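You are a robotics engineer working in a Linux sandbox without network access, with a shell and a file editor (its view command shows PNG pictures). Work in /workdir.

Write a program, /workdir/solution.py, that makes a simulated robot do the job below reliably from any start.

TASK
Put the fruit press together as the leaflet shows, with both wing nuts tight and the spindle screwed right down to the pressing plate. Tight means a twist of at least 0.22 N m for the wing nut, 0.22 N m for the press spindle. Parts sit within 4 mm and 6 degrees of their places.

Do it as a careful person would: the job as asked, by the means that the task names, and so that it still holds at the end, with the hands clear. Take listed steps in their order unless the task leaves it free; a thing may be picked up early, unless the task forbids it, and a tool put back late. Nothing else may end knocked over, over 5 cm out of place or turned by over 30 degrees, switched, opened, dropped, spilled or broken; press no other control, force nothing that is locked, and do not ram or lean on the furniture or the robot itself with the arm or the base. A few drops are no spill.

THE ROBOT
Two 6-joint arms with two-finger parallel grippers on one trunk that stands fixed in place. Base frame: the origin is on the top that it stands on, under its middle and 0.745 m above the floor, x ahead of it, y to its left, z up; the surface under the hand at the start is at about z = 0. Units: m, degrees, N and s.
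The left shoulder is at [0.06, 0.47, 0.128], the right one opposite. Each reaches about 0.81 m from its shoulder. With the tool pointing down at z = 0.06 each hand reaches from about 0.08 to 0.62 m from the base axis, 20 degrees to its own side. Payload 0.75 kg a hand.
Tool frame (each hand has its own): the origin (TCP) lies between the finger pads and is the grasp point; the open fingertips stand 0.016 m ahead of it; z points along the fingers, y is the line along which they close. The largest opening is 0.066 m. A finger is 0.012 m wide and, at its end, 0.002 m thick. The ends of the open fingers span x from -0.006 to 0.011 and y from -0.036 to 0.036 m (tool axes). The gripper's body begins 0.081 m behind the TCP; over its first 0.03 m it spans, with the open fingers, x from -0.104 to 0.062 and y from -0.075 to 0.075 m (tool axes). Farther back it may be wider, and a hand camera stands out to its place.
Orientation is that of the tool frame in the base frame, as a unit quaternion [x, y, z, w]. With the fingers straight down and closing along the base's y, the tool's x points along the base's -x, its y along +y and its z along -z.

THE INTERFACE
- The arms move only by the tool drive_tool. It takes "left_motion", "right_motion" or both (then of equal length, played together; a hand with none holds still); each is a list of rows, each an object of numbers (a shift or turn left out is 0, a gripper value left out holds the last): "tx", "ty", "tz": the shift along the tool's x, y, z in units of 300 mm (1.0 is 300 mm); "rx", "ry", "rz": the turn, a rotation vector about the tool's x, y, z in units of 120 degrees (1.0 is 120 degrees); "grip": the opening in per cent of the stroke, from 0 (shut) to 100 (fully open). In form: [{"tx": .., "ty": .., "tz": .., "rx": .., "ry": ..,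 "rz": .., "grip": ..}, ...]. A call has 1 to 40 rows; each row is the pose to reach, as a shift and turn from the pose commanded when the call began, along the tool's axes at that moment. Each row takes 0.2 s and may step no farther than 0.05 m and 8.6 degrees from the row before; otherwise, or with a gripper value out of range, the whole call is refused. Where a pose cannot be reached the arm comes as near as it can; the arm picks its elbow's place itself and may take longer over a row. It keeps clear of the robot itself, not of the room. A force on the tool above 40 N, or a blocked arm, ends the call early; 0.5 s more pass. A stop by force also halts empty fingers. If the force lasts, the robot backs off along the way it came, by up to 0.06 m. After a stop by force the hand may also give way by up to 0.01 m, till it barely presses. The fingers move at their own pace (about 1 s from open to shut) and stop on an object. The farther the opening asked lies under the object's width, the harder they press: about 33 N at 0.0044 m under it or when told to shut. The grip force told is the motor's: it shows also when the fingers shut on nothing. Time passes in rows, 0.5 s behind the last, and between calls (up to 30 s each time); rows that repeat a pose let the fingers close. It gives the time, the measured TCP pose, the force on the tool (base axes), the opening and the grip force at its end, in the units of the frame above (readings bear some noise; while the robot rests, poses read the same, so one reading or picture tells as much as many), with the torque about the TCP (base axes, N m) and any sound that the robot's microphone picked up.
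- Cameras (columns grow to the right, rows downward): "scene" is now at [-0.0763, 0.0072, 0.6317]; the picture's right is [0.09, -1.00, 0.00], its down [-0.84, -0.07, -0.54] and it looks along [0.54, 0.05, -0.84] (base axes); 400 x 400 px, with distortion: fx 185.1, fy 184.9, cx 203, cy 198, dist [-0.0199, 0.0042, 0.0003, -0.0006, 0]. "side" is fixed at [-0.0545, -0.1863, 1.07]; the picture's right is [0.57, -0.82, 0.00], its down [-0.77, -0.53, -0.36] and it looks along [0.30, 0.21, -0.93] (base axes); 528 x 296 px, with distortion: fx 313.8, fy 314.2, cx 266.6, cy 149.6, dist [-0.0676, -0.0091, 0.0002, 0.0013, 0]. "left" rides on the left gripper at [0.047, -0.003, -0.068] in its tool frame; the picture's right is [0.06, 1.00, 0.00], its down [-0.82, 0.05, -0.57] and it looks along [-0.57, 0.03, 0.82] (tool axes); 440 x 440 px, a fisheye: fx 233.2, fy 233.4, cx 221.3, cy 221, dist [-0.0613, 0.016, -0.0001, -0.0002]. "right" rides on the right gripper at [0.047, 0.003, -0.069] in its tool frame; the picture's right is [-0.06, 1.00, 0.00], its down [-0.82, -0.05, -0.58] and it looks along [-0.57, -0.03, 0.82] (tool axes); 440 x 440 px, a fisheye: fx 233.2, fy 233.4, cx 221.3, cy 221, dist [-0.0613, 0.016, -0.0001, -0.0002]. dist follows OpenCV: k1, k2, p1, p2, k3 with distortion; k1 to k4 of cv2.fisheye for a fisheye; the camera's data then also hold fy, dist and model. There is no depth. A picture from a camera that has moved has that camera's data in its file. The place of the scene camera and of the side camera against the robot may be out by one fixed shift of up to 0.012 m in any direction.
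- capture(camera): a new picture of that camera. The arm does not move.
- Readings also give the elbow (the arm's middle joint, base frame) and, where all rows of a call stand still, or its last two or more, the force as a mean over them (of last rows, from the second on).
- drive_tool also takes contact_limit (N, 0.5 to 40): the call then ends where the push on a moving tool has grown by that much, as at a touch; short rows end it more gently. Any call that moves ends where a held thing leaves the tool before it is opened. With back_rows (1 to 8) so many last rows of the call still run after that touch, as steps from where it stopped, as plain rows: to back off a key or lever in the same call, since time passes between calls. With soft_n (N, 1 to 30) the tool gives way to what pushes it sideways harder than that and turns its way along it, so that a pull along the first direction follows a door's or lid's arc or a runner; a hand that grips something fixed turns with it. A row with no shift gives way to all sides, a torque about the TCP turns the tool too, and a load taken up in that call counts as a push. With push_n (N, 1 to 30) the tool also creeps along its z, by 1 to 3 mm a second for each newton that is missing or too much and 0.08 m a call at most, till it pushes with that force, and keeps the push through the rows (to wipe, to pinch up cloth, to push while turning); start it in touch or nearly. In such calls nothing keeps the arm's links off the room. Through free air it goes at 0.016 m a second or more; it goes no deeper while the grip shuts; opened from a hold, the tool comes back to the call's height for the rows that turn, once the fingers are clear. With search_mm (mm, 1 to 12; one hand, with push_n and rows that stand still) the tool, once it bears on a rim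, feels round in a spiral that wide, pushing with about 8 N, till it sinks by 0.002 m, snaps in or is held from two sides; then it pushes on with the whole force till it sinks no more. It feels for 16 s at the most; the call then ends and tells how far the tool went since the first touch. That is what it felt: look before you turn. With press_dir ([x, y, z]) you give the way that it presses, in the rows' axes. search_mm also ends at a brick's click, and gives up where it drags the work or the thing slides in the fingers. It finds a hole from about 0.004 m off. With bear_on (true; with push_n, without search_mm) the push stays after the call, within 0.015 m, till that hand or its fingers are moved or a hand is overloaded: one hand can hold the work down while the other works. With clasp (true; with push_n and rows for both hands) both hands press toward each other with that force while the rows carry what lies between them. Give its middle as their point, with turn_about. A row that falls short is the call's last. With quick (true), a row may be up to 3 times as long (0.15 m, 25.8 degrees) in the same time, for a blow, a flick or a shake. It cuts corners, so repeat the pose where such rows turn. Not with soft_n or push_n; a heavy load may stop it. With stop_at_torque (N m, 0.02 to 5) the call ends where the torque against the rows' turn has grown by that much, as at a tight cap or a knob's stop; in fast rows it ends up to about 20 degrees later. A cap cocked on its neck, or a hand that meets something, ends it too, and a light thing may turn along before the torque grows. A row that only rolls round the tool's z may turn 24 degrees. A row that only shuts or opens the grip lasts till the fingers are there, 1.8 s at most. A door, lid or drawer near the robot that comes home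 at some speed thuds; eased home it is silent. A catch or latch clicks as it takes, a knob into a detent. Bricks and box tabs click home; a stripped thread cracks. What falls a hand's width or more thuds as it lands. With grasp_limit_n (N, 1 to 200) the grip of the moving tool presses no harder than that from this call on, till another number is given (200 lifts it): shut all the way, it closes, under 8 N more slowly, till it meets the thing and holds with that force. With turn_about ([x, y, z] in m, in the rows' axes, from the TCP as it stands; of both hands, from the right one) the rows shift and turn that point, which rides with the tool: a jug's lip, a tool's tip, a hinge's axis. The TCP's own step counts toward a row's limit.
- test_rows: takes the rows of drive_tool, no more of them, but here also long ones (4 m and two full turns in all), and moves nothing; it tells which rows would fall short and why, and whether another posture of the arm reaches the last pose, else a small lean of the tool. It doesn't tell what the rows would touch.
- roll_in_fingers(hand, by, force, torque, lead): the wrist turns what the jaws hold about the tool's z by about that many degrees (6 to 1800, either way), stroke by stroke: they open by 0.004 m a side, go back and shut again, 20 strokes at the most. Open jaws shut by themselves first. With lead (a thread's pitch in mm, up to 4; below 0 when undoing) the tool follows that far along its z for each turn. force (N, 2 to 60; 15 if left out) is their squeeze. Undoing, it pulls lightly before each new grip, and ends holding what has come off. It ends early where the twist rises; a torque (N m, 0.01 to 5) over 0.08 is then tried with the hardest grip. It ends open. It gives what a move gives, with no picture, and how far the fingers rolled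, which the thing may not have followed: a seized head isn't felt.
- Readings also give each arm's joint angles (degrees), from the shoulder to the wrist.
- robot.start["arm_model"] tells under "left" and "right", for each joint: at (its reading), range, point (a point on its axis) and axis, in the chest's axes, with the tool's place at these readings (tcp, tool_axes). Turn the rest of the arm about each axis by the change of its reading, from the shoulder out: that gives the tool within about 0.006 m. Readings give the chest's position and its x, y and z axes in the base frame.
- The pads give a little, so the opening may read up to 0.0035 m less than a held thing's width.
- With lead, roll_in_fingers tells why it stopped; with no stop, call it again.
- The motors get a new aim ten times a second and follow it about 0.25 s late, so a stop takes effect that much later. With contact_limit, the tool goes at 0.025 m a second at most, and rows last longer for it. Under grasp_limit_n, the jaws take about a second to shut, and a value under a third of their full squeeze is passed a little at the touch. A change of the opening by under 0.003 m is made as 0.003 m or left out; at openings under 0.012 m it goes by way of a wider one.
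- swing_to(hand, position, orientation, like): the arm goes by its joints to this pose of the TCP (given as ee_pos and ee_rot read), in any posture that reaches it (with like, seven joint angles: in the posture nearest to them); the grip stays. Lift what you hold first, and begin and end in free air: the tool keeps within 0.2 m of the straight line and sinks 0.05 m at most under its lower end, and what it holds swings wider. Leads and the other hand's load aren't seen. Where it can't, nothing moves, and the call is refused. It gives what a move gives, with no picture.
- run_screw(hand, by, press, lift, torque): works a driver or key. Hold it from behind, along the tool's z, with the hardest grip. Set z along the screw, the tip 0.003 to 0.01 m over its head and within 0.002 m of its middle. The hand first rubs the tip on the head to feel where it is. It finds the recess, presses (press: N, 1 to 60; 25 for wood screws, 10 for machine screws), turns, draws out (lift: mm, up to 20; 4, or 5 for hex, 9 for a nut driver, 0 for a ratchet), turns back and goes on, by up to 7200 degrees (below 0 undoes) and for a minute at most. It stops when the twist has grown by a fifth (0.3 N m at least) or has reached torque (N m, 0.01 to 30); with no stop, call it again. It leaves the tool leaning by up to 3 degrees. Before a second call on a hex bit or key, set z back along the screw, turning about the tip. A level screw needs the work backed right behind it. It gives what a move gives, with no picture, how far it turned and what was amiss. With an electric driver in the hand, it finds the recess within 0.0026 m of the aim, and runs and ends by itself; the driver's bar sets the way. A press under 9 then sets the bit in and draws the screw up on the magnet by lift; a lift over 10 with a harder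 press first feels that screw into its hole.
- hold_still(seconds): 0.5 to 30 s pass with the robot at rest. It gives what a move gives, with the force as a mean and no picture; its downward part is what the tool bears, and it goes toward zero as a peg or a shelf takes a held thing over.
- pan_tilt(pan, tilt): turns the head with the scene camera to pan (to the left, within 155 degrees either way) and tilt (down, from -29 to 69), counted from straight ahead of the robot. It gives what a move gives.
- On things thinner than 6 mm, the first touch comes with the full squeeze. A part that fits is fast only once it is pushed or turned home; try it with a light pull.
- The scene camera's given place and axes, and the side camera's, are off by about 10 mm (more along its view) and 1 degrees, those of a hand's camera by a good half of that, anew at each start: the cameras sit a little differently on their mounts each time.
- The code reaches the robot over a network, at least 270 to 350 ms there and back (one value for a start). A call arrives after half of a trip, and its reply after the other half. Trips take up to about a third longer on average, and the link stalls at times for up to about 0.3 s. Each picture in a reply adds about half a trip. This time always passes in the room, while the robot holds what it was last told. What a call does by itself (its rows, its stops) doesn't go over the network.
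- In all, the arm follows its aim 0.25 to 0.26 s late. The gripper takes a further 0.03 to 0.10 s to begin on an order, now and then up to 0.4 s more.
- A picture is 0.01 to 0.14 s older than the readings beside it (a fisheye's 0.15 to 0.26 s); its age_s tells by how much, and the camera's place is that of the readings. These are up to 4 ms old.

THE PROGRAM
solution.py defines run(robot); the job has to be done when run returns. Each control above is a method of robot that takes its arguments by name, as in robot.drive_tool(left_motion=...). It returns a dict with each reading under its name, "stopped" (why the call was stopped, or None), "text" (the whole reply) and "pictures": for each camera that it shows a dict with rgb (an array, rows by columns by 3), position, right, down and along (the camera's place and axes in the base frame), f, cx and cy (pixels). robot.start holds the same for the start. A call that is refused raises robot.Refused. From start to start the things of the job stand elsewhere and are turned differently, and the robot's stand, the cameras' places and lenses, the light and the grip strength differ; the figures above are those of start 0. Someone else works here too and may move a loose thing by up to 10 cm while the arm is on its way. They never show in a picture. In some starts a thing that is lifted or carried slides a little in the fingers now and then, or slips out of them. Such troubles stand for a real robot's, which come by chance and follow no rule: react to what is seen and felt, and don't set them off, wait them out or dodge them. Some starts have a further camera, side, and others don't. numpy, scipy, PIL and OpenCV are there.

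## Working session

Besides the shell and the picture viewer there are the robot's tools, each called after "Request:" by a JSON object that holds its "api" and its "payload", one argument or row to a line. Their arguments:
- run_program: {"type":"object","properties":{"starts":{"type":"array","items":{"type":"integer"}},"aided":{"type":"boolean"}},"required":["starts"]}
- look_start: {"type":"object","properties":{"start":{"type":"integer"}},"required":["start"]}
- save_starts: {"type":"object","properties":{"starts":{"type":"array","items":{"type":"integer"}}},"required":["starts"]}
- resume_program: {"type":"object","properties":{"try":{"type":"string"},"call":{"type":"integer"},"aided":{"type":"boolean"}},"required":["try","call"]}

Start 0 reads:
clock: 0.0
left_ee_pos: [0.3095, 0.2829, 0.2941]
left_ee_rot: [0.001, 1.0, 0.006, -0.007]
left_wrist_force: [0.5, -0.5, 1.1]
left_ft_torque: [-0.03, -0.03, -0.01]
left_opening: 0.0659
left_grip_force: 0.1
left_joint angles: [36.9, -7.1, 0.0, 85.4, 0.0, 102.8, 36.8]
left_elbow: [0.0772, 0.4571, 0.4329]
right_ee_pos: [0.3945, -0.4701, 0.2018]
right_ee_rot: [-0.003, 1.0, 0.0, -0.009]
right_wrist_force: [0.0, 0.4, 0.6]
right_ft_torque: [-0.01, 0.0, -0.03]
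right_opening: 0.0659
right_grip_force: 0.0
right_joint angles: [0.0, -3.7, 0.0, 99.4, 0.0, 85.5, -0.3]
right_elbow: [0.0999, -0.4698, 0.4311]
chest position: [0.0, 0.0, 0.1279]
chest axes: [[1.0, 0.0, 0.0], [0.0, 1.0, 0.0], [0.0, 0.0, 1.0]]
head pan, tilt: [5.0, 57.5]
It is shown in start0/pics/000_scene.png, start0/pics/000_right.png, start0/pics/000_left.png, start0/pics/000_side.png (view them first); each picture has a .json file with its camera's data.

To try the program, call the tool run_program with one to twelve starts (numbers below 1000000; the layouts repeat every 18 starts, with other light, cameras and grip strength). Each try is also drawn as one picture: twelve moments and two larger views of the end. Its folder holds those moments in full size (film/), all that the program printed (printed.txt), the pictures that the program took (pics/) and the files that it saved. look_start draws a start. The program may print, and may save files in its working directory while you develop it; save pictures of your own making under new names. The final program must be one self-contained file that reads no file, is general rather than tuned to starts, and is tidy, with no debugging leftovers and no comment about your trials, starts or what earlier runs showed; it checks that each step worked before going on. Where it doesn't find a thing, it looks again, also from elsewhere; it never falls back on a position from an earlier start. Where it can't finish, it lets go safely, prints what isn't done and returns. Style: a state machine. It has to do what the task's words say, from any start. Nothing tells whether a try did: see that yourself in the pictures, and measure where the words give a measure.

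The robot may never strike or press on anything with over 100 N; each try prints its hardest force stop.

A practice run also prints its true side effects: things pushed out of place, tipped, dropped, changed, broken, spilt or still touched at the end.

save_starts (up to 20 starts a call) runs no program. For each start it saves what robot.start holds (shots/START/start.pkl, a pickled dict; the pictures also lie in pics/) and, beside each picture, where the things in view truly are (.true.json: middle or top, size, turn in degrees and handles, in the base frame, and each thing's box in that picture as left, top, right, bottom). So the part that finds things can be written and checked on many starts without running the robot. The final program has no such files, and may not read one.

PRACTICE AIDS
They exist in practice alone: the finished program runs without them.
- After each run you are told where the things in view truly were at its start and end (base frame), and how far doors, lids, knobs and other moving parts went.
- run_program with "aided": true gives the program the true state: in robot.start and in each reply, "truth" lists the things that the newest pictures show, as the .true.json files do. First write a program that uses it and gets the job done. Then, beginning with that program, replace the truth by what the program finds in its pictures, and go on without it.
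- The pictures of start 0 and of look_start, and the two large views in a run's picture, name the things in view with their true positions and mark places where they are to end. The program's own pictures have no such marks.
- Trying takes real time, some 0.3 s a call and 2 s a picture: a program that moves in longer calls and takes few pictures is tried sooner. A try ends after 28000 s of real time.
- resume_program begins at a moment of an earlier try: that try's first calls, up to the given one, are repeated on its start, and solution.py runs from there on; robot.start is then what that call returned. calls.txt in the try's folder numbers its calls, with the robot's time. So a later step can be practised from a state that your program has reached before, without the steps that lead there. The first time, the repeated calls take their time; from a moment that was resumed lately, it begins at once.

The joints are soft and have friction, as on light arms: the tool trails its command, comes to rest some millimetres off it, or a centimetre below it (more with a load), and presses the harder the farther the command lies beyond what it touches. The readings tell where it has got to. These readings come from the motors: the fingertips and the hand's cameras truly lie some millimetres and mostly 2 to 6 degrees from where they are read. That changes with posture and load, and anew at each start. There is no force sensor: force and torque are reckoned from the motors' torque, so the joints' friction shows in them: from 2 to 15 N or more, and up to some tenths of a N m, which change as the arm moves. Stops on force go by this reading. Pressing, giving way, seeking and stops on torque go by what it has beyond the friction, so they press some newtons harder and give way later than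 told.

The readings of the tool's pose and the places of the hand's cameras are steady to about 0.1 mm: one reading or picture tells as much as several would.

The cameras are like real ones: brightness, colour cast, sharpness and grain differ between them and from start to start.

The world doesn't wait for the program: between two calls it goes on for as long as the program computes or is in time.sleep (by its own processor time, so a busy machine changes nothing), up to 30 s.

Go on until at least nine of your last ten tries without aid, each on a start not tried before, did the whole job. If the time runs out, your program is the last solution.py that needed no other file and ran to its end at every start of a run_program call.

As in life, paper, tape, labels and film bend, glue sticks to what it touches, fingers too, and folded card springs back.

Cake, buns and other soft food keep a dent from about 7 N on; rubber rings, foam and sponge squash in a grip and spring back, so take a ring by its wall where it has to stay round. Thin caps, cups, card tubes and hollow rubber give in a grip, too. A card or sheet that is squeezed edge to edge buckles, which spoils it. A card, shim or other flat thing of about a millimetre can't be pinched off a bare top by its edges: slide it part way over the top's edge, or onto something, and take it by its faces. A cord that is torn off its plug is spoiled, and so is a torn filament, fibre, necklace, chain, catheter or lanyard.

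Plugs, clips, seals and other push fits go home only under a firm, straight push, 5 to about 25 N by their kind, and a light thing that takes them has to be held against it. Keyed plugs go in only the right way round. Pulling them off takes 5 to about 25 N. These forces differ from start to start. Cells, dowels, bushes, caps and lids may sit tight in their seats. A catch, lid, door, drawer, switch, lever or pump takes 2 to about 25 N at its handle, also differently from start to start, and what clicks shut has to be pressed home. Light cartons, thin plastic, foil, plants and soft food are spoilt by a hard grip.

```bash
cd /workdir; ls -laR . | head -50; cat start0/pics/*.json; nproc; free -g; python3 -V; pip list 2>/dev/null
```

```text
.:
total 16
drwxr-xr-x  4 agent agent 4096 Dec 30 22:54 .
drwxr-xr-x 22 root  root  4096 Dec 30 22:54 ..
drwxr-xr-x  2 agent agent 4096 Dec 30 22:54 pics
drwxr-xr-x  3 agent agent 4096 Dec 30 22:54 start0

./pics:
total 8
drwxr-xr-x 2 agent agent 4096 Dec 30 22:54 .
drwxr-xr-x 4 agent agent 4096 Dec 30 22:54 ..

./start0:
total 12
drwxr-xr-x 3 agent agent 4096 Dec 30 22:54 .
drwxr-xr-x 4 agent agent 4096 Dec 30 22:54 ..
drwxr-xr-x 2 agent agent 4096 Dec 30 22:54 pics

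./start0/pics:
total 1060
drwxr-xr-x 2 agent agent   4096 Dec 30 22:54 .
drwxr-xr-x 3 agent agent   4096 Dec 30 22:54 ..
-rw-r--r-- 1 agent agent    272 Jan  1  1970 000_left.json
-rw-r--r-- 1 agent agent 249751 Jan  1  1970 000_left.png
-rw-r--r-- 1 agent agent    278 Jan  1  1970 000_right.json
-rw-r--r-- 1 agent agent 279157 Jan  1  1970 000_right.png
-rw-r--r-- 1 agent agent    278 Jan  1  1970 000_scene.json
-rw-r--r-- 1 agent agent 264919 Jan  1  1970 000_scene.png
-rw-r--r-- 1 agent agent    277 Jan  1  1970 000_side.json
-rw-r--r-- 1 agent agent 259464 Jan  1  1970 000_side.png
{"position": [0.2642, 0.2792, 0.362], "right": [-0.0583, 0.9982, 0.0131], "down": [0.8246, 0.0408, 0.5641], "along": [0.5627, 0.0437, -0.8256], "f": 233.2, "cx": 221.3, "cy": 221.0, "fy": 233.4, "dist": [-0.0613, 0.016, -0.0001, -0.0002], "model": "fisheye", "age_s": 0.2}{"position": [0.3489, -0.4673, 0.2718], "right": [0.0547, 0.9985, -0.0017], "down": [0.8274, -0.0444, 0.5598], "along": [0.5589, -0.0321, -0.8286], "f": 233.2, "cx": 221.3, "cy": 221.0, "fy": 233.4, "dist": [-0.0613, 0.016, -0.0001, -0.0002], "model": "fisheye", "age_s": 0.183}{"position": [-0.0763, 0.0072, 0.6317], "right": [0.0864, -0.9963, 0.0], "down": [-0.8404, -0.0729, -0.5371], "along": [0.5351, 0.0464, -0.8435], "f": 185.1, "cx": 203.0, "cy": 198.0, "fy": 184.9, "dist": [-0.0199, 0.0042, 0.0003, -0.0006, 0], "model": "radial", "age_s": 0.104}{"position": [-0.0545, -0.1863, 1.07], "right": [0.5704, -0.8214, 0.0], "down": [-0.7664, -0.5322, -0.3597], "along": [0.2954, 0.2051, -0.9331], "f": 313.8, "cx": 266.6, "cy": 149.6, "fy": 314.2, "dist": [-0.0676, -0.0091, 0.0002, 0.0013, 0], "model": "radial", "age_s": 0.117}2
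               total        used        free      shared  buff/cache   available
Mem:               3           0           3           0           0           3
Swap:              0           0           0
Python 3.13.15
```

View /workdir/start0/pics/000_scene.png

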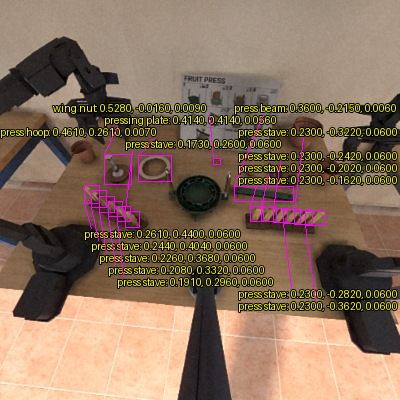

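View /workdir/start0/pics/000_right.png

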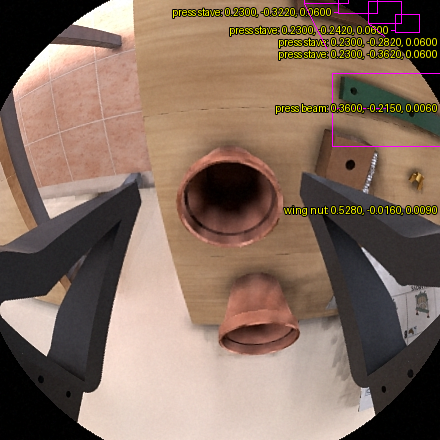

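View /workdir/start0/pics/000_left.png

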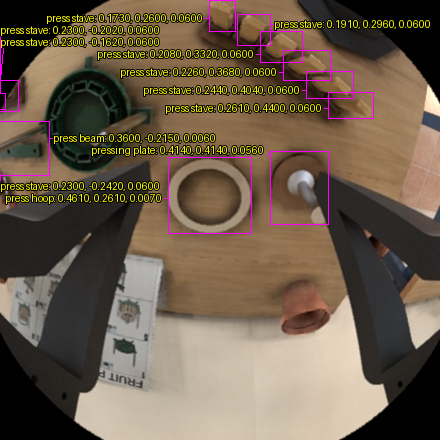

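View /workdir/start0/pics/000_side.png

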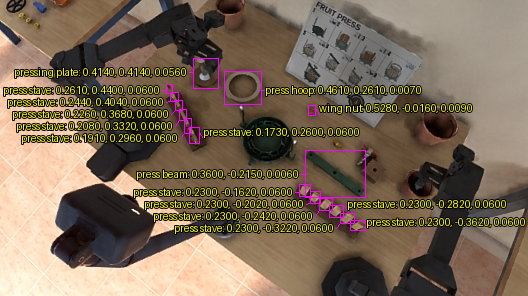

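Request:
{"api": "save_starts", "payload": {
  "starts": [0,1,2,3,4,5,6,7,8,9,10,11,12,13,14,15,16,17]
}}

```text
shots/0: start.pkl, pics/000_scene.true.json, pics/000_right.true.json, pics/000_left.true.json, pics/000_side.true.json
shots/1: start.pkl, pics/000_scene.true.json, pics/000_right.true.json, pics/000_left.true.json, pics/000_side.true.json
shots/2: start.pkl, pics/000_scene.true.json, pics/000_right.true.json, pics/000_left.true.json, pics/000_side.true.json
shots/3: start.pkl, pics/000_scene.true.json, pics/000_right.true.json, pics/000_left.true.json, pics/000_side.true.json
shots/4: start.pkl, pics/000_scene.true.json, pics/000_right.true.json, pics/000_left.true.json, pics/000_side.true.json
shots/5: start.pkl, pics/000_scene.true.json, pics/000_right.true.json, pics/000_left.true.json, pics/000_side.true.json
shots/6: start.pkl, pics/000_scene.true.json, pics/000_right.true.json, pics/000_left.true.json, pics/000_side.true.json
shots/7: start.pkl, pics/000_scene.true.json, pics/000_right.true.json, pics/000_left.true.json, pics/000_side.true.json
shots/8: start.pkl, pics/000_scene.true.json, pics/000_right.true.json, pics/000_left.true.json, pics/000_side.true.json
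shots/9: start.pkl, pics/000_scene.true.json, pics/000_right.true.json, pics/000_left.true.json, pics/000_side.true.json
shots/10: start.pkl, pics/000_scene.true.json, pics/000_right.true.json, pics/000_left.true.json, pics/000_side.true.json
shots/11: start.pkl, pics/000_scene.true.json, pics/000_right.true.json, pics/000_left.true.json, pics/000_side.true.json
shots/12: start.pkl, pics/000_scene.true.json, pics/000_right.true.json, pics/000_left.true.json, pics/000_side.true.json
shots/13: start.pkl, pics/000_scene.true.json, pics/000_right.true.json, pics/000_left.true.json, pics/000_side.true.json
shots/14: start.pkl, pics/000_scene.true.json, pics/000_right.true.json, pics/000_left.true.json, pics/000_side.true.json
shots/15: start.pkl, pics/000_scene.true.json, pics/000_right.true.json, pics/000_left.true.json, pics/000_side.true.json
shots/16: start.pkl, pics/000_scene.true.json, pics/000_right.true.json, pics/000_left.true.json, pics/000_side.true.json
shots/17: start.pkl, pics/000_scene.true.json, pics/000_right.true.json, pics/000_left.true.json, pics/000_side.true.json
```

Request:
{"api": "look_start", "payload": {
  "start": 1
}}

```text
clock: 0.0
left_ee_pos: [0.4014, 0.3923, 0.2381]
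left_ee_rot: [0.001, 1.0, 0.003, -0.009]
left_wrist_force: [-0.3, -0.2, 1.1]
left_ft_torque: [-0.02, -0.02, 0.0]
left_opening: 0.066
left_grip_force: 0.0
left_joint angles: [12.8, -1.1, 0.0, 89.4, 0.0, 92.8, 12.7]
left_elbow: [0.1132, 0.458, 0.429]
right_ee_pos: [0.2866, -0.0212, 0.2352]
right_ee_rot: [-0.004, 1.0, -0.011, -0.005]
right_wrist_force: [-0.5, -1.1, -0.2]
right_ft_torque: [0.05, 0.0, 0.02]
right_opening: 0.066
right_grip_force: 0.0
right_joint angles: [63.2, 36.0, 0.0, 34.6, 0.1, 110.7, 62.8]
right_elbow: [0.161, -0.2699, 0.3359]
chest position: [0.0001, -0.0, 0.128]
chest axes: [[1.0, -0.0002, 0.0], [0.0002, 1.0, 0.0], [0.0, 0.0, 1.0]]
head pan, tilt: [5.7, 57.0]
pictures: runs/002_start1/pics/000_scene.png, runs/002_start1/pics/000_right.png, runs/002_start1/pics/000_left.png, runs/002_start1/pics/000_side.png
```

```bash
cd /workdir; ls -R shots/0 runs; for f in shots/0/pics/*.true.json; do echo $f; cat $f; echo; done; python3 -c "
import pickle
d=pickle.load(open('shots/0/start.pkl','rb'))
for k,v in d.items():
    if k=='pictures':
        for c,p in v.items(): print(c,{a:(b if a!='rgb' else b.shape) for a,b in p.items()})
    else: print(k,':',v)
"; python3 -c "
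import numpy, scipy, cv2, PIL; print(numpy.__version__, scipy.__version__, cv2.__version__, PIL.__version__)"; which gcc g++ cc clang; python3 -c "import matplotlib"; python3 -c "import torch"; python3 -c "import sklearn"; python3 -c "import numba"
```

```text
runs:
002_start1

runs/002_start1:
pics

runs/002_start1/pics:
000_left.json
000_left.png
000_right.json
000_right.png
000_scene.json
000_scene.png
000_side.json
000_side.png

shots/0:
pics
start.pkl

shots/0/pics:
000_left.json
000_left.png
000_left.true.json
000_right.json
000_right.png
000_right.true.json
000_scene.json
000_scene.png
000_scene.true.json
000_side.json
000_side.png
000_side.true.json
shots/0/pics/000_left.true.json
{"time_s": 0.0, "things": [{"name": "press stave", "centre": [0.261, 0.44, 0.06], "size": [0.024, 0.011, 0.095], "yaw": -116.0, "tilt": 0, "foot_top_z": [0.012, 0.107], "box": [328, 92, 373, 118]}, {"name": "press stave", "centre": [0.244, 0.404, 0.06], "size": [0.024, 0.011, 0.095], "yaw": -116.0, "tilt": 0, "foot_top_z": [0.012, 0.107], "box": [306, 71, 353, 98]}, {"name": "press stave", "centre": [0.226, 0.368, 0.06], "size": [0.024, 0.011, 0.095], "yaw": -116.0, "tilt": 0, "foot_top_z": [0.012, 0.107], "box": [283, 50, 330, 80]}, {"name": "press stave", "centre": [0.208, 0.332, 0.06], "size": [0.024, 0.011, 0.095], "yaw": -116.0, "tilt": 0, "foot_top_z": [0.012, 0.107], "box": [260, 31, 302, 62]}, {"name": "press stave", "centre": [0.191, 0.296, 0.06], "size": [0.024, 0.011, 0.095], "yaw": -116.0, "tilt": 0, "foot_top_z": [0.012, 0.107], "box": [237, 14, 270, 45]}, {"name": "press stave", "centre": [0.173, 0.26, 0.06], "size": [0.024, 0.011, 0.095], "yaw": -116.0, "tilt": 0, "foot_top_z": [0.012, 0.107], "box": [209, 0, 235, 31]}, {"name": "press stave", "centre": [0.23, -0.162, 0.06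], "size": [0.024, 0.011, 0.095], "yaw": -90.0, "tilt": 0, "foot_top_z": [0.012, 0.107], "box": [-12, 80, 18, 111]}, {"name": "press stave", "centre": [0.23, -0.202, 0.06], "size": [0.024, 0.011, 0.095], "yaw": -90.0, "tilt": 0, "foot_top_z": [0.012, 0.107], "box": [-12, 93, 5, 109]}, {"name": "press stave", "centre": [0.23, -0.242, 0.06], "size": [0.024, 0.011, 0.095], "yaw": -90.0, "tilt": 0, "foot_top_z": [0.012, 0.107], "box": [-11, 101, -5, 107]}, {"name": "press stave", "centre": [0.23, -0.282, 0.06], "size": [0.024, 0.011, 0.095], "yaw": -90.0, "tilt": 0, "foot_top_z": [0.012, 0.107]}, {"name": "press stave", "centre": [0.23, -0.322, 0.06], "size": [0.024, 0.011, 0.095], "yaw": -90.0, "tilt": 0, "foot_top_z": [0.012, 0.107]}, {"name": "press stave", "centre": [0.23, -0.362, 0.06], "size": [0.024, 0.011, 0.095], "yaw": -90.0, "tilt": 0, "foot_top_z": [0.012, 0.107]}, {"name": "press hoop", "centre": [0.461, 0.261, 0.007], "size": [0.144, 0.144, 0.014], "yaw": -92.0, "tilt": 0, "foot_top_z": [0.0, 0.014], "box": [168, 157, 251, 233]}, {"name": "pressing plate", "centre": [0.414, 0.414, 0.056], "size": [0.102, 0.102, 0.112], "yaw": -102.0, "tilt": 0, "foot_top_z": [0.0, 0.113], "box": [270, 151, 328, 224]}, {"name": "press beam", "centre": [0.36, -0.215, 0.006], "size": [0.238, 0.03, 0.012], "yaw": -95.0, "tilt": 0, "foot_top_z": [0.0, 0.012], "box": [-19, 121, 49, 175]}, {"name": "wing nut", "centre": [0.528, -0.016, 0.009], "size": [0.042, 0.018, 0.023], "yaw": -164.0, "tilt": 90, "foot_top_z": [0.0, 0.018]}]}
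shots/0/pics/000_right.true.json
{"time_s": 0.0, "things": [{"name": "press stave", "centre": [0.261, 0.44, 0.06], "size": [0.024, 0.011, 0.095], "yaw": -116.0, "tilt": 0, "foot_top_z": [0.012, 0.107]}, {"name": "press stave", "centre": [0.244, 0.404, 0.06], "size": [0.024, 0.011, 0.095], "yaw": -116.0, "tilt": 0, "foot_top_z": [0.012, 0.107]}, {"name": "press stave", "centre": [0.226, 0.368, 0.06], "size": [0.024, 0.011, 0.095], "yaw": -116.0, "tilt": 0, "foot_top_z": [0.012, 0.107]}, {"name": "press stave", "centre": [0.208, 0.332, 0.06], "size": [0.024, 0.011, 0.095], "yaw": -116.0, "tilt": 0, "foot_top_z": [0.012, 0.107]}, {"name": "press stave", "centre": [0.191, 0.296, 0.06], "size": [0.024, 0.011, 0.095], "yaw": -116.0, "tilt": 0, "foot_top_z": [0.012, 0.107]}, {"name": "press stave", "centre": [0.173, 0.26, 0.06], "size": [0.024, 0.011, 0.095], "yaw": -116.0, "tilt": 0, "foot_top_z": [0.012, 0.107]}, {"name": "press stave", "centre": [0.23, -0.162, 0.06], "size": [0.024, 0.011, 0.095], "yaw": -90.0, "tilt": 0, "foot_top_z": [0.012, 0.107]}, {"name": "press stave", "centre": [0.23, -0.202, 0.06], "size": [0.024, 0.011, 0.095], "yaw": -90.0, "tilt": 0, "foot_top_z": [0.012, 0.107]}, {"name": "press stave", "centre": [0.23, -0.242, 0.06], "size": [0.024, 0.011, 0.095], "yaw": -90.0, "tilt": 0, "foot_top_z": [0.012, 0.107], "box": [395, 14, 419, 32]}, {"name": "press stave", "centre": [0.23, -0.282, 0.06], "size": [0.024, 0.011, 0.095], "yaw": -90.0, "tilt": 0, "foot_top_z": [0.012, 0.107], "box": [368, 1, 401, 23]}, {"name": "press stave", "centre": [0.23, -0.322, 0.06], "size": [0.024, 0.011, 0.095], "yaw": -90.0, "tilt": 0, "foot_top_z": [0.012, 0.107], "box": [338, -11, 377, 13]}, {"name": "press stave", "centre": [0.23, -0.362, 0.06], "size": [0.024, 0.011, 0.095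], "yaw": -90.0, "tilt": 0, "foot_top_z": [0.012, 0.107], "box": [304, -20, 348, 3]}, {"name": "press hoop", "centre": [0.461, 0.261, 0.007], "size": [0.144, 0.144, 0.014], "yaw": -92.0, "tilt": 0, "foot_top_z": [0.0, 0.014]}, {"name": "pressing plate", "centre": [0.414, 0.414, 0.056], "size": [0.102, 0.102, 0.112], "yaw": -102.0, "tilt": 0, "foot_top_z": [0.0, 0.113]}, {"name": "press beam", "centre": [0.36, -0.215, 0.006], "size": [0.238, 0.03, 0.012], "yaw": -95.0, "tilt": 0, "foot_top_z": [0.0, 0.012], "box": [332, 73, 458, 146]}, {"name": "wing nut", "centre": [0.528, -0.016, 0.009], "size": [0.042, 0.018, 0.023], "yaw": -164.0, "tilt": 90, "foot_top_z": [0.0, 0.018], "box": [442, 201, 454, 220]}]}
shots/0/pics/000_scene.true.json
{"time_s": 0.0, "things": [{"name": "press stave", "centre": [0.261, 0.44, 0.06], "size": [0.024, 0.011, 0.095], "yaw": -116.0, "tilt": 0, "foot_top_z": [0.012, 0.107], "box": [84, 185, 99, 203]}, {"name": "press stave", "centre": [0.244, 0.404, 0.06], "size": [0.024, 0.011, 0.095], "yaw": -116.0, "tilt": 0, "foot_top_z": [0.012, 0.107], "box": [91, 190, 106, 207]}, {"name": "press stave", "centre": [0.226, 0.368, 0.06], "size": [0.024, 0.011, 0.095], "yaw": -116.0, "tilt": 0, "foot_top_z": [0.012, 0.107], "box": [99, 196, 114, 212]}, {"name": "press stave", "centre": [0.208, 0.332, 0.06], "size": [0.024, 0.011, 0.095], "yaw": -116.0, "tilt": 0, "foot_top_z": [0.012, 0.107], "box": [108, 201, 122, 216]}, {"name": "press stave", "centre": [0.191, 0.296, 0.06], "size": [0.024, 0.011, 0.095], "yaw": -116.0, "tilt": 0, "foot_top_z": [0.012, 0.107], "box": [117, 206, 130, 221]}, {"name": "press stave", "centre": [0.173, 0.26, 0.06], "size": [0.024, 0.011, 0.095], "yaw": -116.0, "tilt": 0, "foot_top_z": [0.012, 0.107], "box": [125, 211, 139, 227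]}, {"name": "press stave", "centre": [0.23, -0.162, 0.06], "size": [0.024, 0.011, 0.095], "yaw": -90.0, "tilt": 0, "foot_top_z": [0.012, 0.107], "box": [250, 206, 263, 221]}, {"name": "press stave", "centre": [0.23, -0.202, 0.06], "size": [0.024, 0.011, 0.095], "yaw": -90.0, "tilt": 0, "foot_top_z": [0.012, 0.107], "box": [261, 207, 276, 221]}, {"name": "press stave", "centre": [0.23, -0.242, 0.06], "size": [0.024, 0.011, 0.095], "yaw": -90.0, "tilt": 0, "foot_top_z": [0.012, 0.107], "box": [273, 208, 287, 222]}, {"name": "press stave", "centre": [0.23, -0.282, 0.06], "size": [0.024, 0.011, 0.095], "yaw": -90.0, "tilt": 0, "foot_top_z": [0.012, 0.107], "box": [283, 209, 300, 223]}, {"name": "press stave", "centre": [0.23, -0.322, 0.06], "size": [0.024, 0.011, 0.095], "yaw": -90.0, "tilt": 0, "foot_top_z": [0.012, 0.107], "box": [294, 210, 312, 224]}, {"name": "press stave", "centre": [0.23, -0.362, 0.06], "size": [0.024, 0.011, 0.095], "yaw": -90.0, "tilt": 0, "foot_top_z": [0.012, 0.107], "box": [305, 211, 325, 225]}, {"name": "press hoop", "centre": [0.461, 0.261, 0.007], "size": [0.144, 0.144, 0.014], "yaw": -92.0, "tilt": 0, "foot_top_z": [0.0, 0.014], "box": [138, 155, 171, 181]}, {"name": "pressing plate", "centre": [0.414, 0.414, 0.056], "size": [0.102, 0.102, 0.112], "yaw": -102.0, "tilt": 0, "foot_top_z": [0.0, 0.113], "box": [104, 154, 131, 184]}, {"name": "press beam", "centre": [0.36, -0.215, 0.006], "size": [0.238, 0.03, 0.012], "yaw": -95.0, "tilt": 0, "foot_top_z": [0.0, 0.012], "box": [234, 186, 293, 201]}, {"name": "wing nut", "centre": [0.528, -0.016, 0.009], "size": [0.042, 0.018, 0.023], "yaw": -164.0, "tilt": 90, "foot_top_z": [0.0, 0.018], "box": [213, 158, 220, 164]}]}
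shots/0/pics/000_side.true.json
{"time_s": 0.0, "things": [{"name": "press stave", "centre": [0.261, 0.44, 0.06], "size": [0.024, 0.011, 0.095], "yaw": -116.0, "tilt": 0, "foot_top_z": [0.012, 0.107], "box": [166, 84, 172, 93]}, {"name": "press stave", "centre": [0.244, 0.404, 0.06], "size": [0.024, 0.011, 0.095], "yaw": -116.0, "tilt": 0, "foot_top_z": [0.012, 0.107], "box": [170, 92, 178, 101]}, {"name": "press stave", "centre": [0.226, 0.368, 0.06], "size": [0.024, 0.011, 0.095], "yaw": -116.0, "tilt": 0, "foot_top_z": [0.012, 0.107], "box": [175, 100, 182, 110]}, {"name": "press stave", "centre": [0.208, 0.332, 0.06], "size": [0.024, 0.011, 0.095], "yaw": -116.0, "tilt": 0, "foot_top_z": [0.012, 0.107], "box": [179, 109, 186, 120]}, {"name": "press stave", "centre": [0.191, 0.296, 0.06], "size": [0.024, 0.011, 0.095], "yaw": -116.0, "tilt": 0, "foot_top_z": [0.012, 0.107], "box": [184, 118, 191, 133]}, {"name": "press stave", "centre": [0.173, 0.26, 0.06], "size": [0.024, 0.011, 0.095], "yaw": -116.0, "tilt": 0, "foot_top_z": [0.012, 0.107], "box": [189, 127, 199, 143]}, {"name": "press stave", "centre": [0.23, -0.162, 0.06], "size": [0.024, 0.011, 0.095], "yaw": -90.0, "tilt": 0, "foot_top_z": [0.012, 0.107], "box": [299, 184, 310, 196]}, {"name": "press stave", "centre": [0.23, -0.202, 0.06], "size": [0.024, 0.011, 0.095], "yaw": -90.0, "tilt": 0, "foot_top_z": [0.012, 0.107], "box": [310, 191, 320, 203]}, {"name": "press stave", "centre": [0.23, -0.242, 0.06], "size": [0.024, 0.011, 0.095], "yaw": -90.0, "tilt": 0, "foot_top_z": [0.012, 0.107], "box": [319, 198, 332, 210]}, {"name": "press stave", "centre": [0.23, -0.282, 0.06], "size": [0.024, 0.011, 0.095], "yaw": -90.0, "tilt": 0, "foot_top_z": [0.012, 0.107], "box": [329, 205, 343, 217]}, {"name": "press stave",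 "centre": [0.23, -0.322, 0.06], "size": [0.024, 0.011, 0.095], "yaw": -90.0, "tilt": 0, "foot_top_z": [0.012, 0.107], "box": [340, 213, 354, 223]}, {"name": "press stave", "centre": [0.23, -0.362, 0.06], "size": [0.024, 0.011, 0.095], "yaw": -90.0, "tilt": 0, "foot_top_z": [0.012, 0.107], "box": [350, 220, 365, 230]}, {"name": "press hoop", "centre": [0.461, 0.261, 0.007], "size": [0.144, 0.144, 0.014], "yaw": -92.0, "tilt": 0, "foot_top_z": [0.0, 0.014], "box": [224, 71, 261, 104]}, {"name": "pressing plate", "centre": [0.414, 0.414, 0.056], "size": [0.102, 0.102, 0.112], "yaw": -102.0, "tilt": 0, "foot_top_z": [0.0, 0.113], "box": [193, 58, 218, 88]}, {"name": "press beam", "centre": [0.36, -0.215, 0.006], "size": [0.238, 0.03, 0.012], "yaw": -95.0, "tilt": 0, "foot_top_z": [0.0, 0.012], "box": [305, 150, 365, 197]}, {"name": "wing nut", "centre": [0.528, -0.016, 0.009], "size": [0.042, 0.018, 0.023], "yaw": -164.0, "tilt": 90, "foot_top_z": [0.0, 0.018], "box": [308, 105, 315, 115]}]}
stopped : None
text : clock: 0.0
left_ee_pos: [0.3095, 0.2829, 0.2941]
left_ee_rot: [0.001, 1.0, 0.006, -0.007]
left_wrist_force: [0.5, -0.5, 1.1]
left_ft_torque: [-0.03, -0.03, -0.01]
left_opening: 0.0659
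left_grip_force: 0.1
left_joint angles: [36.9, -7.1, 0.0, 85.4, 0.0, 102.8, 36.8]
left_elbow: [0.0772, 0.4571, 0.4329]
right_ee_pos: [0.3945, -0.4701, 0.2018]
right_ee_rot: [-0.003, 1.0, 0.0, -0.009]
right_wrist_force: [0.0, 0.4, 0.6]
right_ft_torque: [-0.01, 0.0, -0.03]
right_opening: 0.0659
right_grip_force: 0.0
right_joint angles: [0.0, -3.7, 0.0, 99.4, 0.0, 85.5, -0.3]
right_elbow: [0.0999, -0.4698, 0.4311]
chest position: [0.0, 0.0, 0.1279]
chest axes: [[1.0, 0.0, 0.0], [0.0, 1.0, 0.0], [0.0, 0.0, 1.0]]
head pan, tilt: [5.0, 57.5]
clock : 0.0
left_ee_pos : [0.3095, 0.2829, 0.2941]
left_ee_rot : [0.001, 1.0, 0.006, -0.007]
left_wrist_force : [0.5, -0.5, 1.1]
left_ft_torque : [-0.03, -0.03, -0.01]
left_opening : 0.0659
left_grip_force : 0.1
left_joint angles : [36.9, -7.1, 0.0, 85.4, 0.0, 102.8, 36.8]
left_elbow : [0.0772, 0.4571, 0.4329]
right_ee_pos : [0.3945, -0.4701, 0.2018]
right_ee_rot : [-0.003, 1.0, 0.0, -0.009]
right_wrist_force : [0.0, 0.4, 0.6]
right_ft_torque : [-0.01, 0.0, -0.03]
right_opening : 0.0659
right_grip_force : 0.0
right_joint angles : [0.0, -3.7, 0.0, 99.4, 0.0, 85.5, -0.3]
right_elbow : [0.0999, -0.4698, 0.4311]
chest position : [0.0, 0.0, 0.1279]
chest axes : [[1.0, 0.0, 0.0], [0.0, 1.0, 0.0], [0.0, 0.0, 1.0]]
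head pan, tilt : [5.0, 57.5]
scene {'position': array([-0.0763,  0.0072,  0.6317]), 'right': array([ 0.0864, -0.9963,  0.    ]), 'down': array([-0.8404, -0.0729, -0.5371]), 'along': array([ 0.5351,  0.0464, -0.8435]), 'f': 185.1, 'cx': 203.0, 'cy': 198.0, 'fy': 184.9, 'dist': array([-0.0199,  0.0042,  0.0003, -0.0006,  0.    ]), 'model': 'radial', 'age_s': 0.104, 'rgb': (400, 400, 3)}
right {'position': array([ 0.3489, -0.4673,  0.2718]), 'right': array([ 0.0547,  0.9985, -0.0017]), 'down': array([ 0.8274, -0.0444,  0.5598]), 'along': array([ 0.5589, -0.0321, -0.8286]), 'f': 233.2, 'cx': 221.3, 'cy': 221.0, 'fy': 233.4, 'dist': array([-0.0613,  0.016 , -0.0001, -0.0002]), 'model': 'fisheye', 'age_s': 0.183, 'rgb': (440, 440, 3)}
left {'position': array([0.2642, 0.2792, 0.362 ]), 'right': array([-0.0583,  0.9982,  0.0131]), 'down': array([0.8246, 0.0408, 0.5641]), 'along': array([ 0.5627,  0.0437, -0.8256]), 'f': 233.2, 'cx': 221.3, 'cy': 221.0, 'fy': 233.4, 'dist': array([-0.0613,  0.016 , -0.0001, -0.0002]), 'model': 'fisheye', 'age_s': 0.2, 'rgb': (440, 440, 3)}
side {'position': array([-0.0545, -0.1863,  1.07  ]), 'right': array([ 0.5704, -0.8214,  0.    ]), 'down': array([-0.7664, -0.5322, -0.3597]), 'along': array([ 0.2954,  0.2051, -0.9331]), 'f': 313.8, 'cx': 266.6, 'cy': 149.6, 'fy': 314.2, 'dist': array([-0.0676, -0.0091,  0.0002,  0.0013,  0.    ]), 'model': 'radial', 'age_s': 0.117, 'rgb': (296, 528, 3)}
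arm_model : {'left': {'at': [36.9, -7.13, 0.0, 85.44, -0.04, 102.8, 36.78], 'range': [[-175.0, 175.0], [-104.0, 70.0], [0.0, 0.0], [2.0, 178.0], [-175.0, 175.0], [-105.0, 126.0], [-175.0, 175.0]], 'point': [[0.06, 0.47, -0.048], [0.06, 0.47, 0.0], [0.06, 0.47, 0.0], [0.0775, 0.4569, 0.3051], [0.2341, 0.3393, 0.3456], [0.3124, 0.2805, 0.3659], [0.3108, 0.2818, 0.2612]], 'axis': [[0.0, 0.0, -1.0], [0.6004, 0.7997, 0.0], [0.0, 0.0, 0.0], [0.6004, 0.7997, 0.0], [-0.7831, 0.5879, -0.2026], [0.6003, 0.7998, 0.0007], [0.0152, -0.0122, 0.9998]], 'slides': [False, False, False, False, False, False, False], 'tcp': [0.3095, 0.2829, 0.1662], 'tool_axes': [[-0.9999, 0.0011, 0.0144], [0.0013, 0.9999, 0.0122], [-0.0144, 0.0122, -0.9998]]}, 'right': {'at': [0.03, -3.72, 0.0, 99.36, -0.04, 85.49, -0.31], 'range': [[-175.0, 175.0], [-104.0, 70.0], [0.0, 0.0], [2.0, 178.0], [-175.0, 175.0], [-105.0, 126.0], [-175.0, 175.0]], 'point': [[0.06, -0.47, -0.048], [0.06, -0.47, 0.0], [0.06, -0.47, 0.0], [0.1, -0.47, 0.3033], [0.299, -0.4699, 0.2836], [0.3985, -0.4698, 0.2737], [0.3964, -0.4699, 0.169]], 'axis': [[0.0, 0.0, 1.0], [-0.0004, 1.0, 0.0], [0.0, 0.0, 0.0], [-0.0004, 1.0, 0.0], [0.9951, 0.0004, -0.0984], [-0.0005, 1.0, -0.0006], [-0.0199, -0.0007, -0.9998]], 'slides': [False, False, False, False, False, False, False], 'tcp': [0.3946, -0.47, 0.074], 'tool_axes': [[-0.9998, -0.0051, 0.0191], [-0.0052, 1.0, -0.0006], [-0.0191, -0.0007, -0.9998]]}}
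2.3.5 1.16.1 4.12.0 12.3.0which: no gcc in (/usr/local/sbin:/usr/local/bin:/usr/sbin:/usr/bin:/sbin:/bin)
which: no g++ in (/usr/local/sbin:/usr/local/bin:/usr/sbin:/usr/bin:/sbin:/bin)
which: no cc in (/usr/local/sbin:/usr/local/bin:/usr/sbin:/usr/bin:/sbin:/bin)
which: no clang in (/usr/local/sbin:/usr/local/bin:/usr/sbin:/usr/bin:/sbin:/bin)
Traceback (most recent call last):
  File "<string>", line 1, in <module>
    import matplotlib
ModuleNotFoundError: No module named 'matplotlib'
Traceback (most recent call last):
  File "<string>", line 1, in <module>
    import torch
ModuleNotFoundError: No module named 'torch'
Traceback (most recent call last):
  File "<string>", line 1, in <module>
    import sklearn
ModuleNotFoundError: No module named 'sklearn'
Traceback (most recent call last):
  File "<string>", line 1, in <module>
    import numba
ModuleNotFoundError: No module named 'numba'
```

```bash
cd /workdir; mkdir -p tools v; cat > tools/up.py <<'E'
import sys, cv2
src, dst, k = sys.argv[1], sys.argv[2], float(sys.argv[3])
im = cv2.imread(src)
if len(sys.argv) > 4:
    l,t,r,b = map(int, sys.argv[4:8]); im = im[t:b, l:r]
cv2.imwrite(dst, cv2.resize(im, None, fx=k, fy=k, interpolation=cv2.INTER_CUBIC))
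E
python3 tools/up.py shots/0/pics/000_scene.png v/a.png 4.5 60 50 360 260
python3 tools/up.py shots/0/pics/000_side.png v/b.png 4 130 0 450 260
python3 tools/up.py shots/0/pics/000_left.png v/c.png 2.5
python3 tools/up.py shots/0/pics/000_right.png v/d.png 2.5
```

```text
(no output)
```

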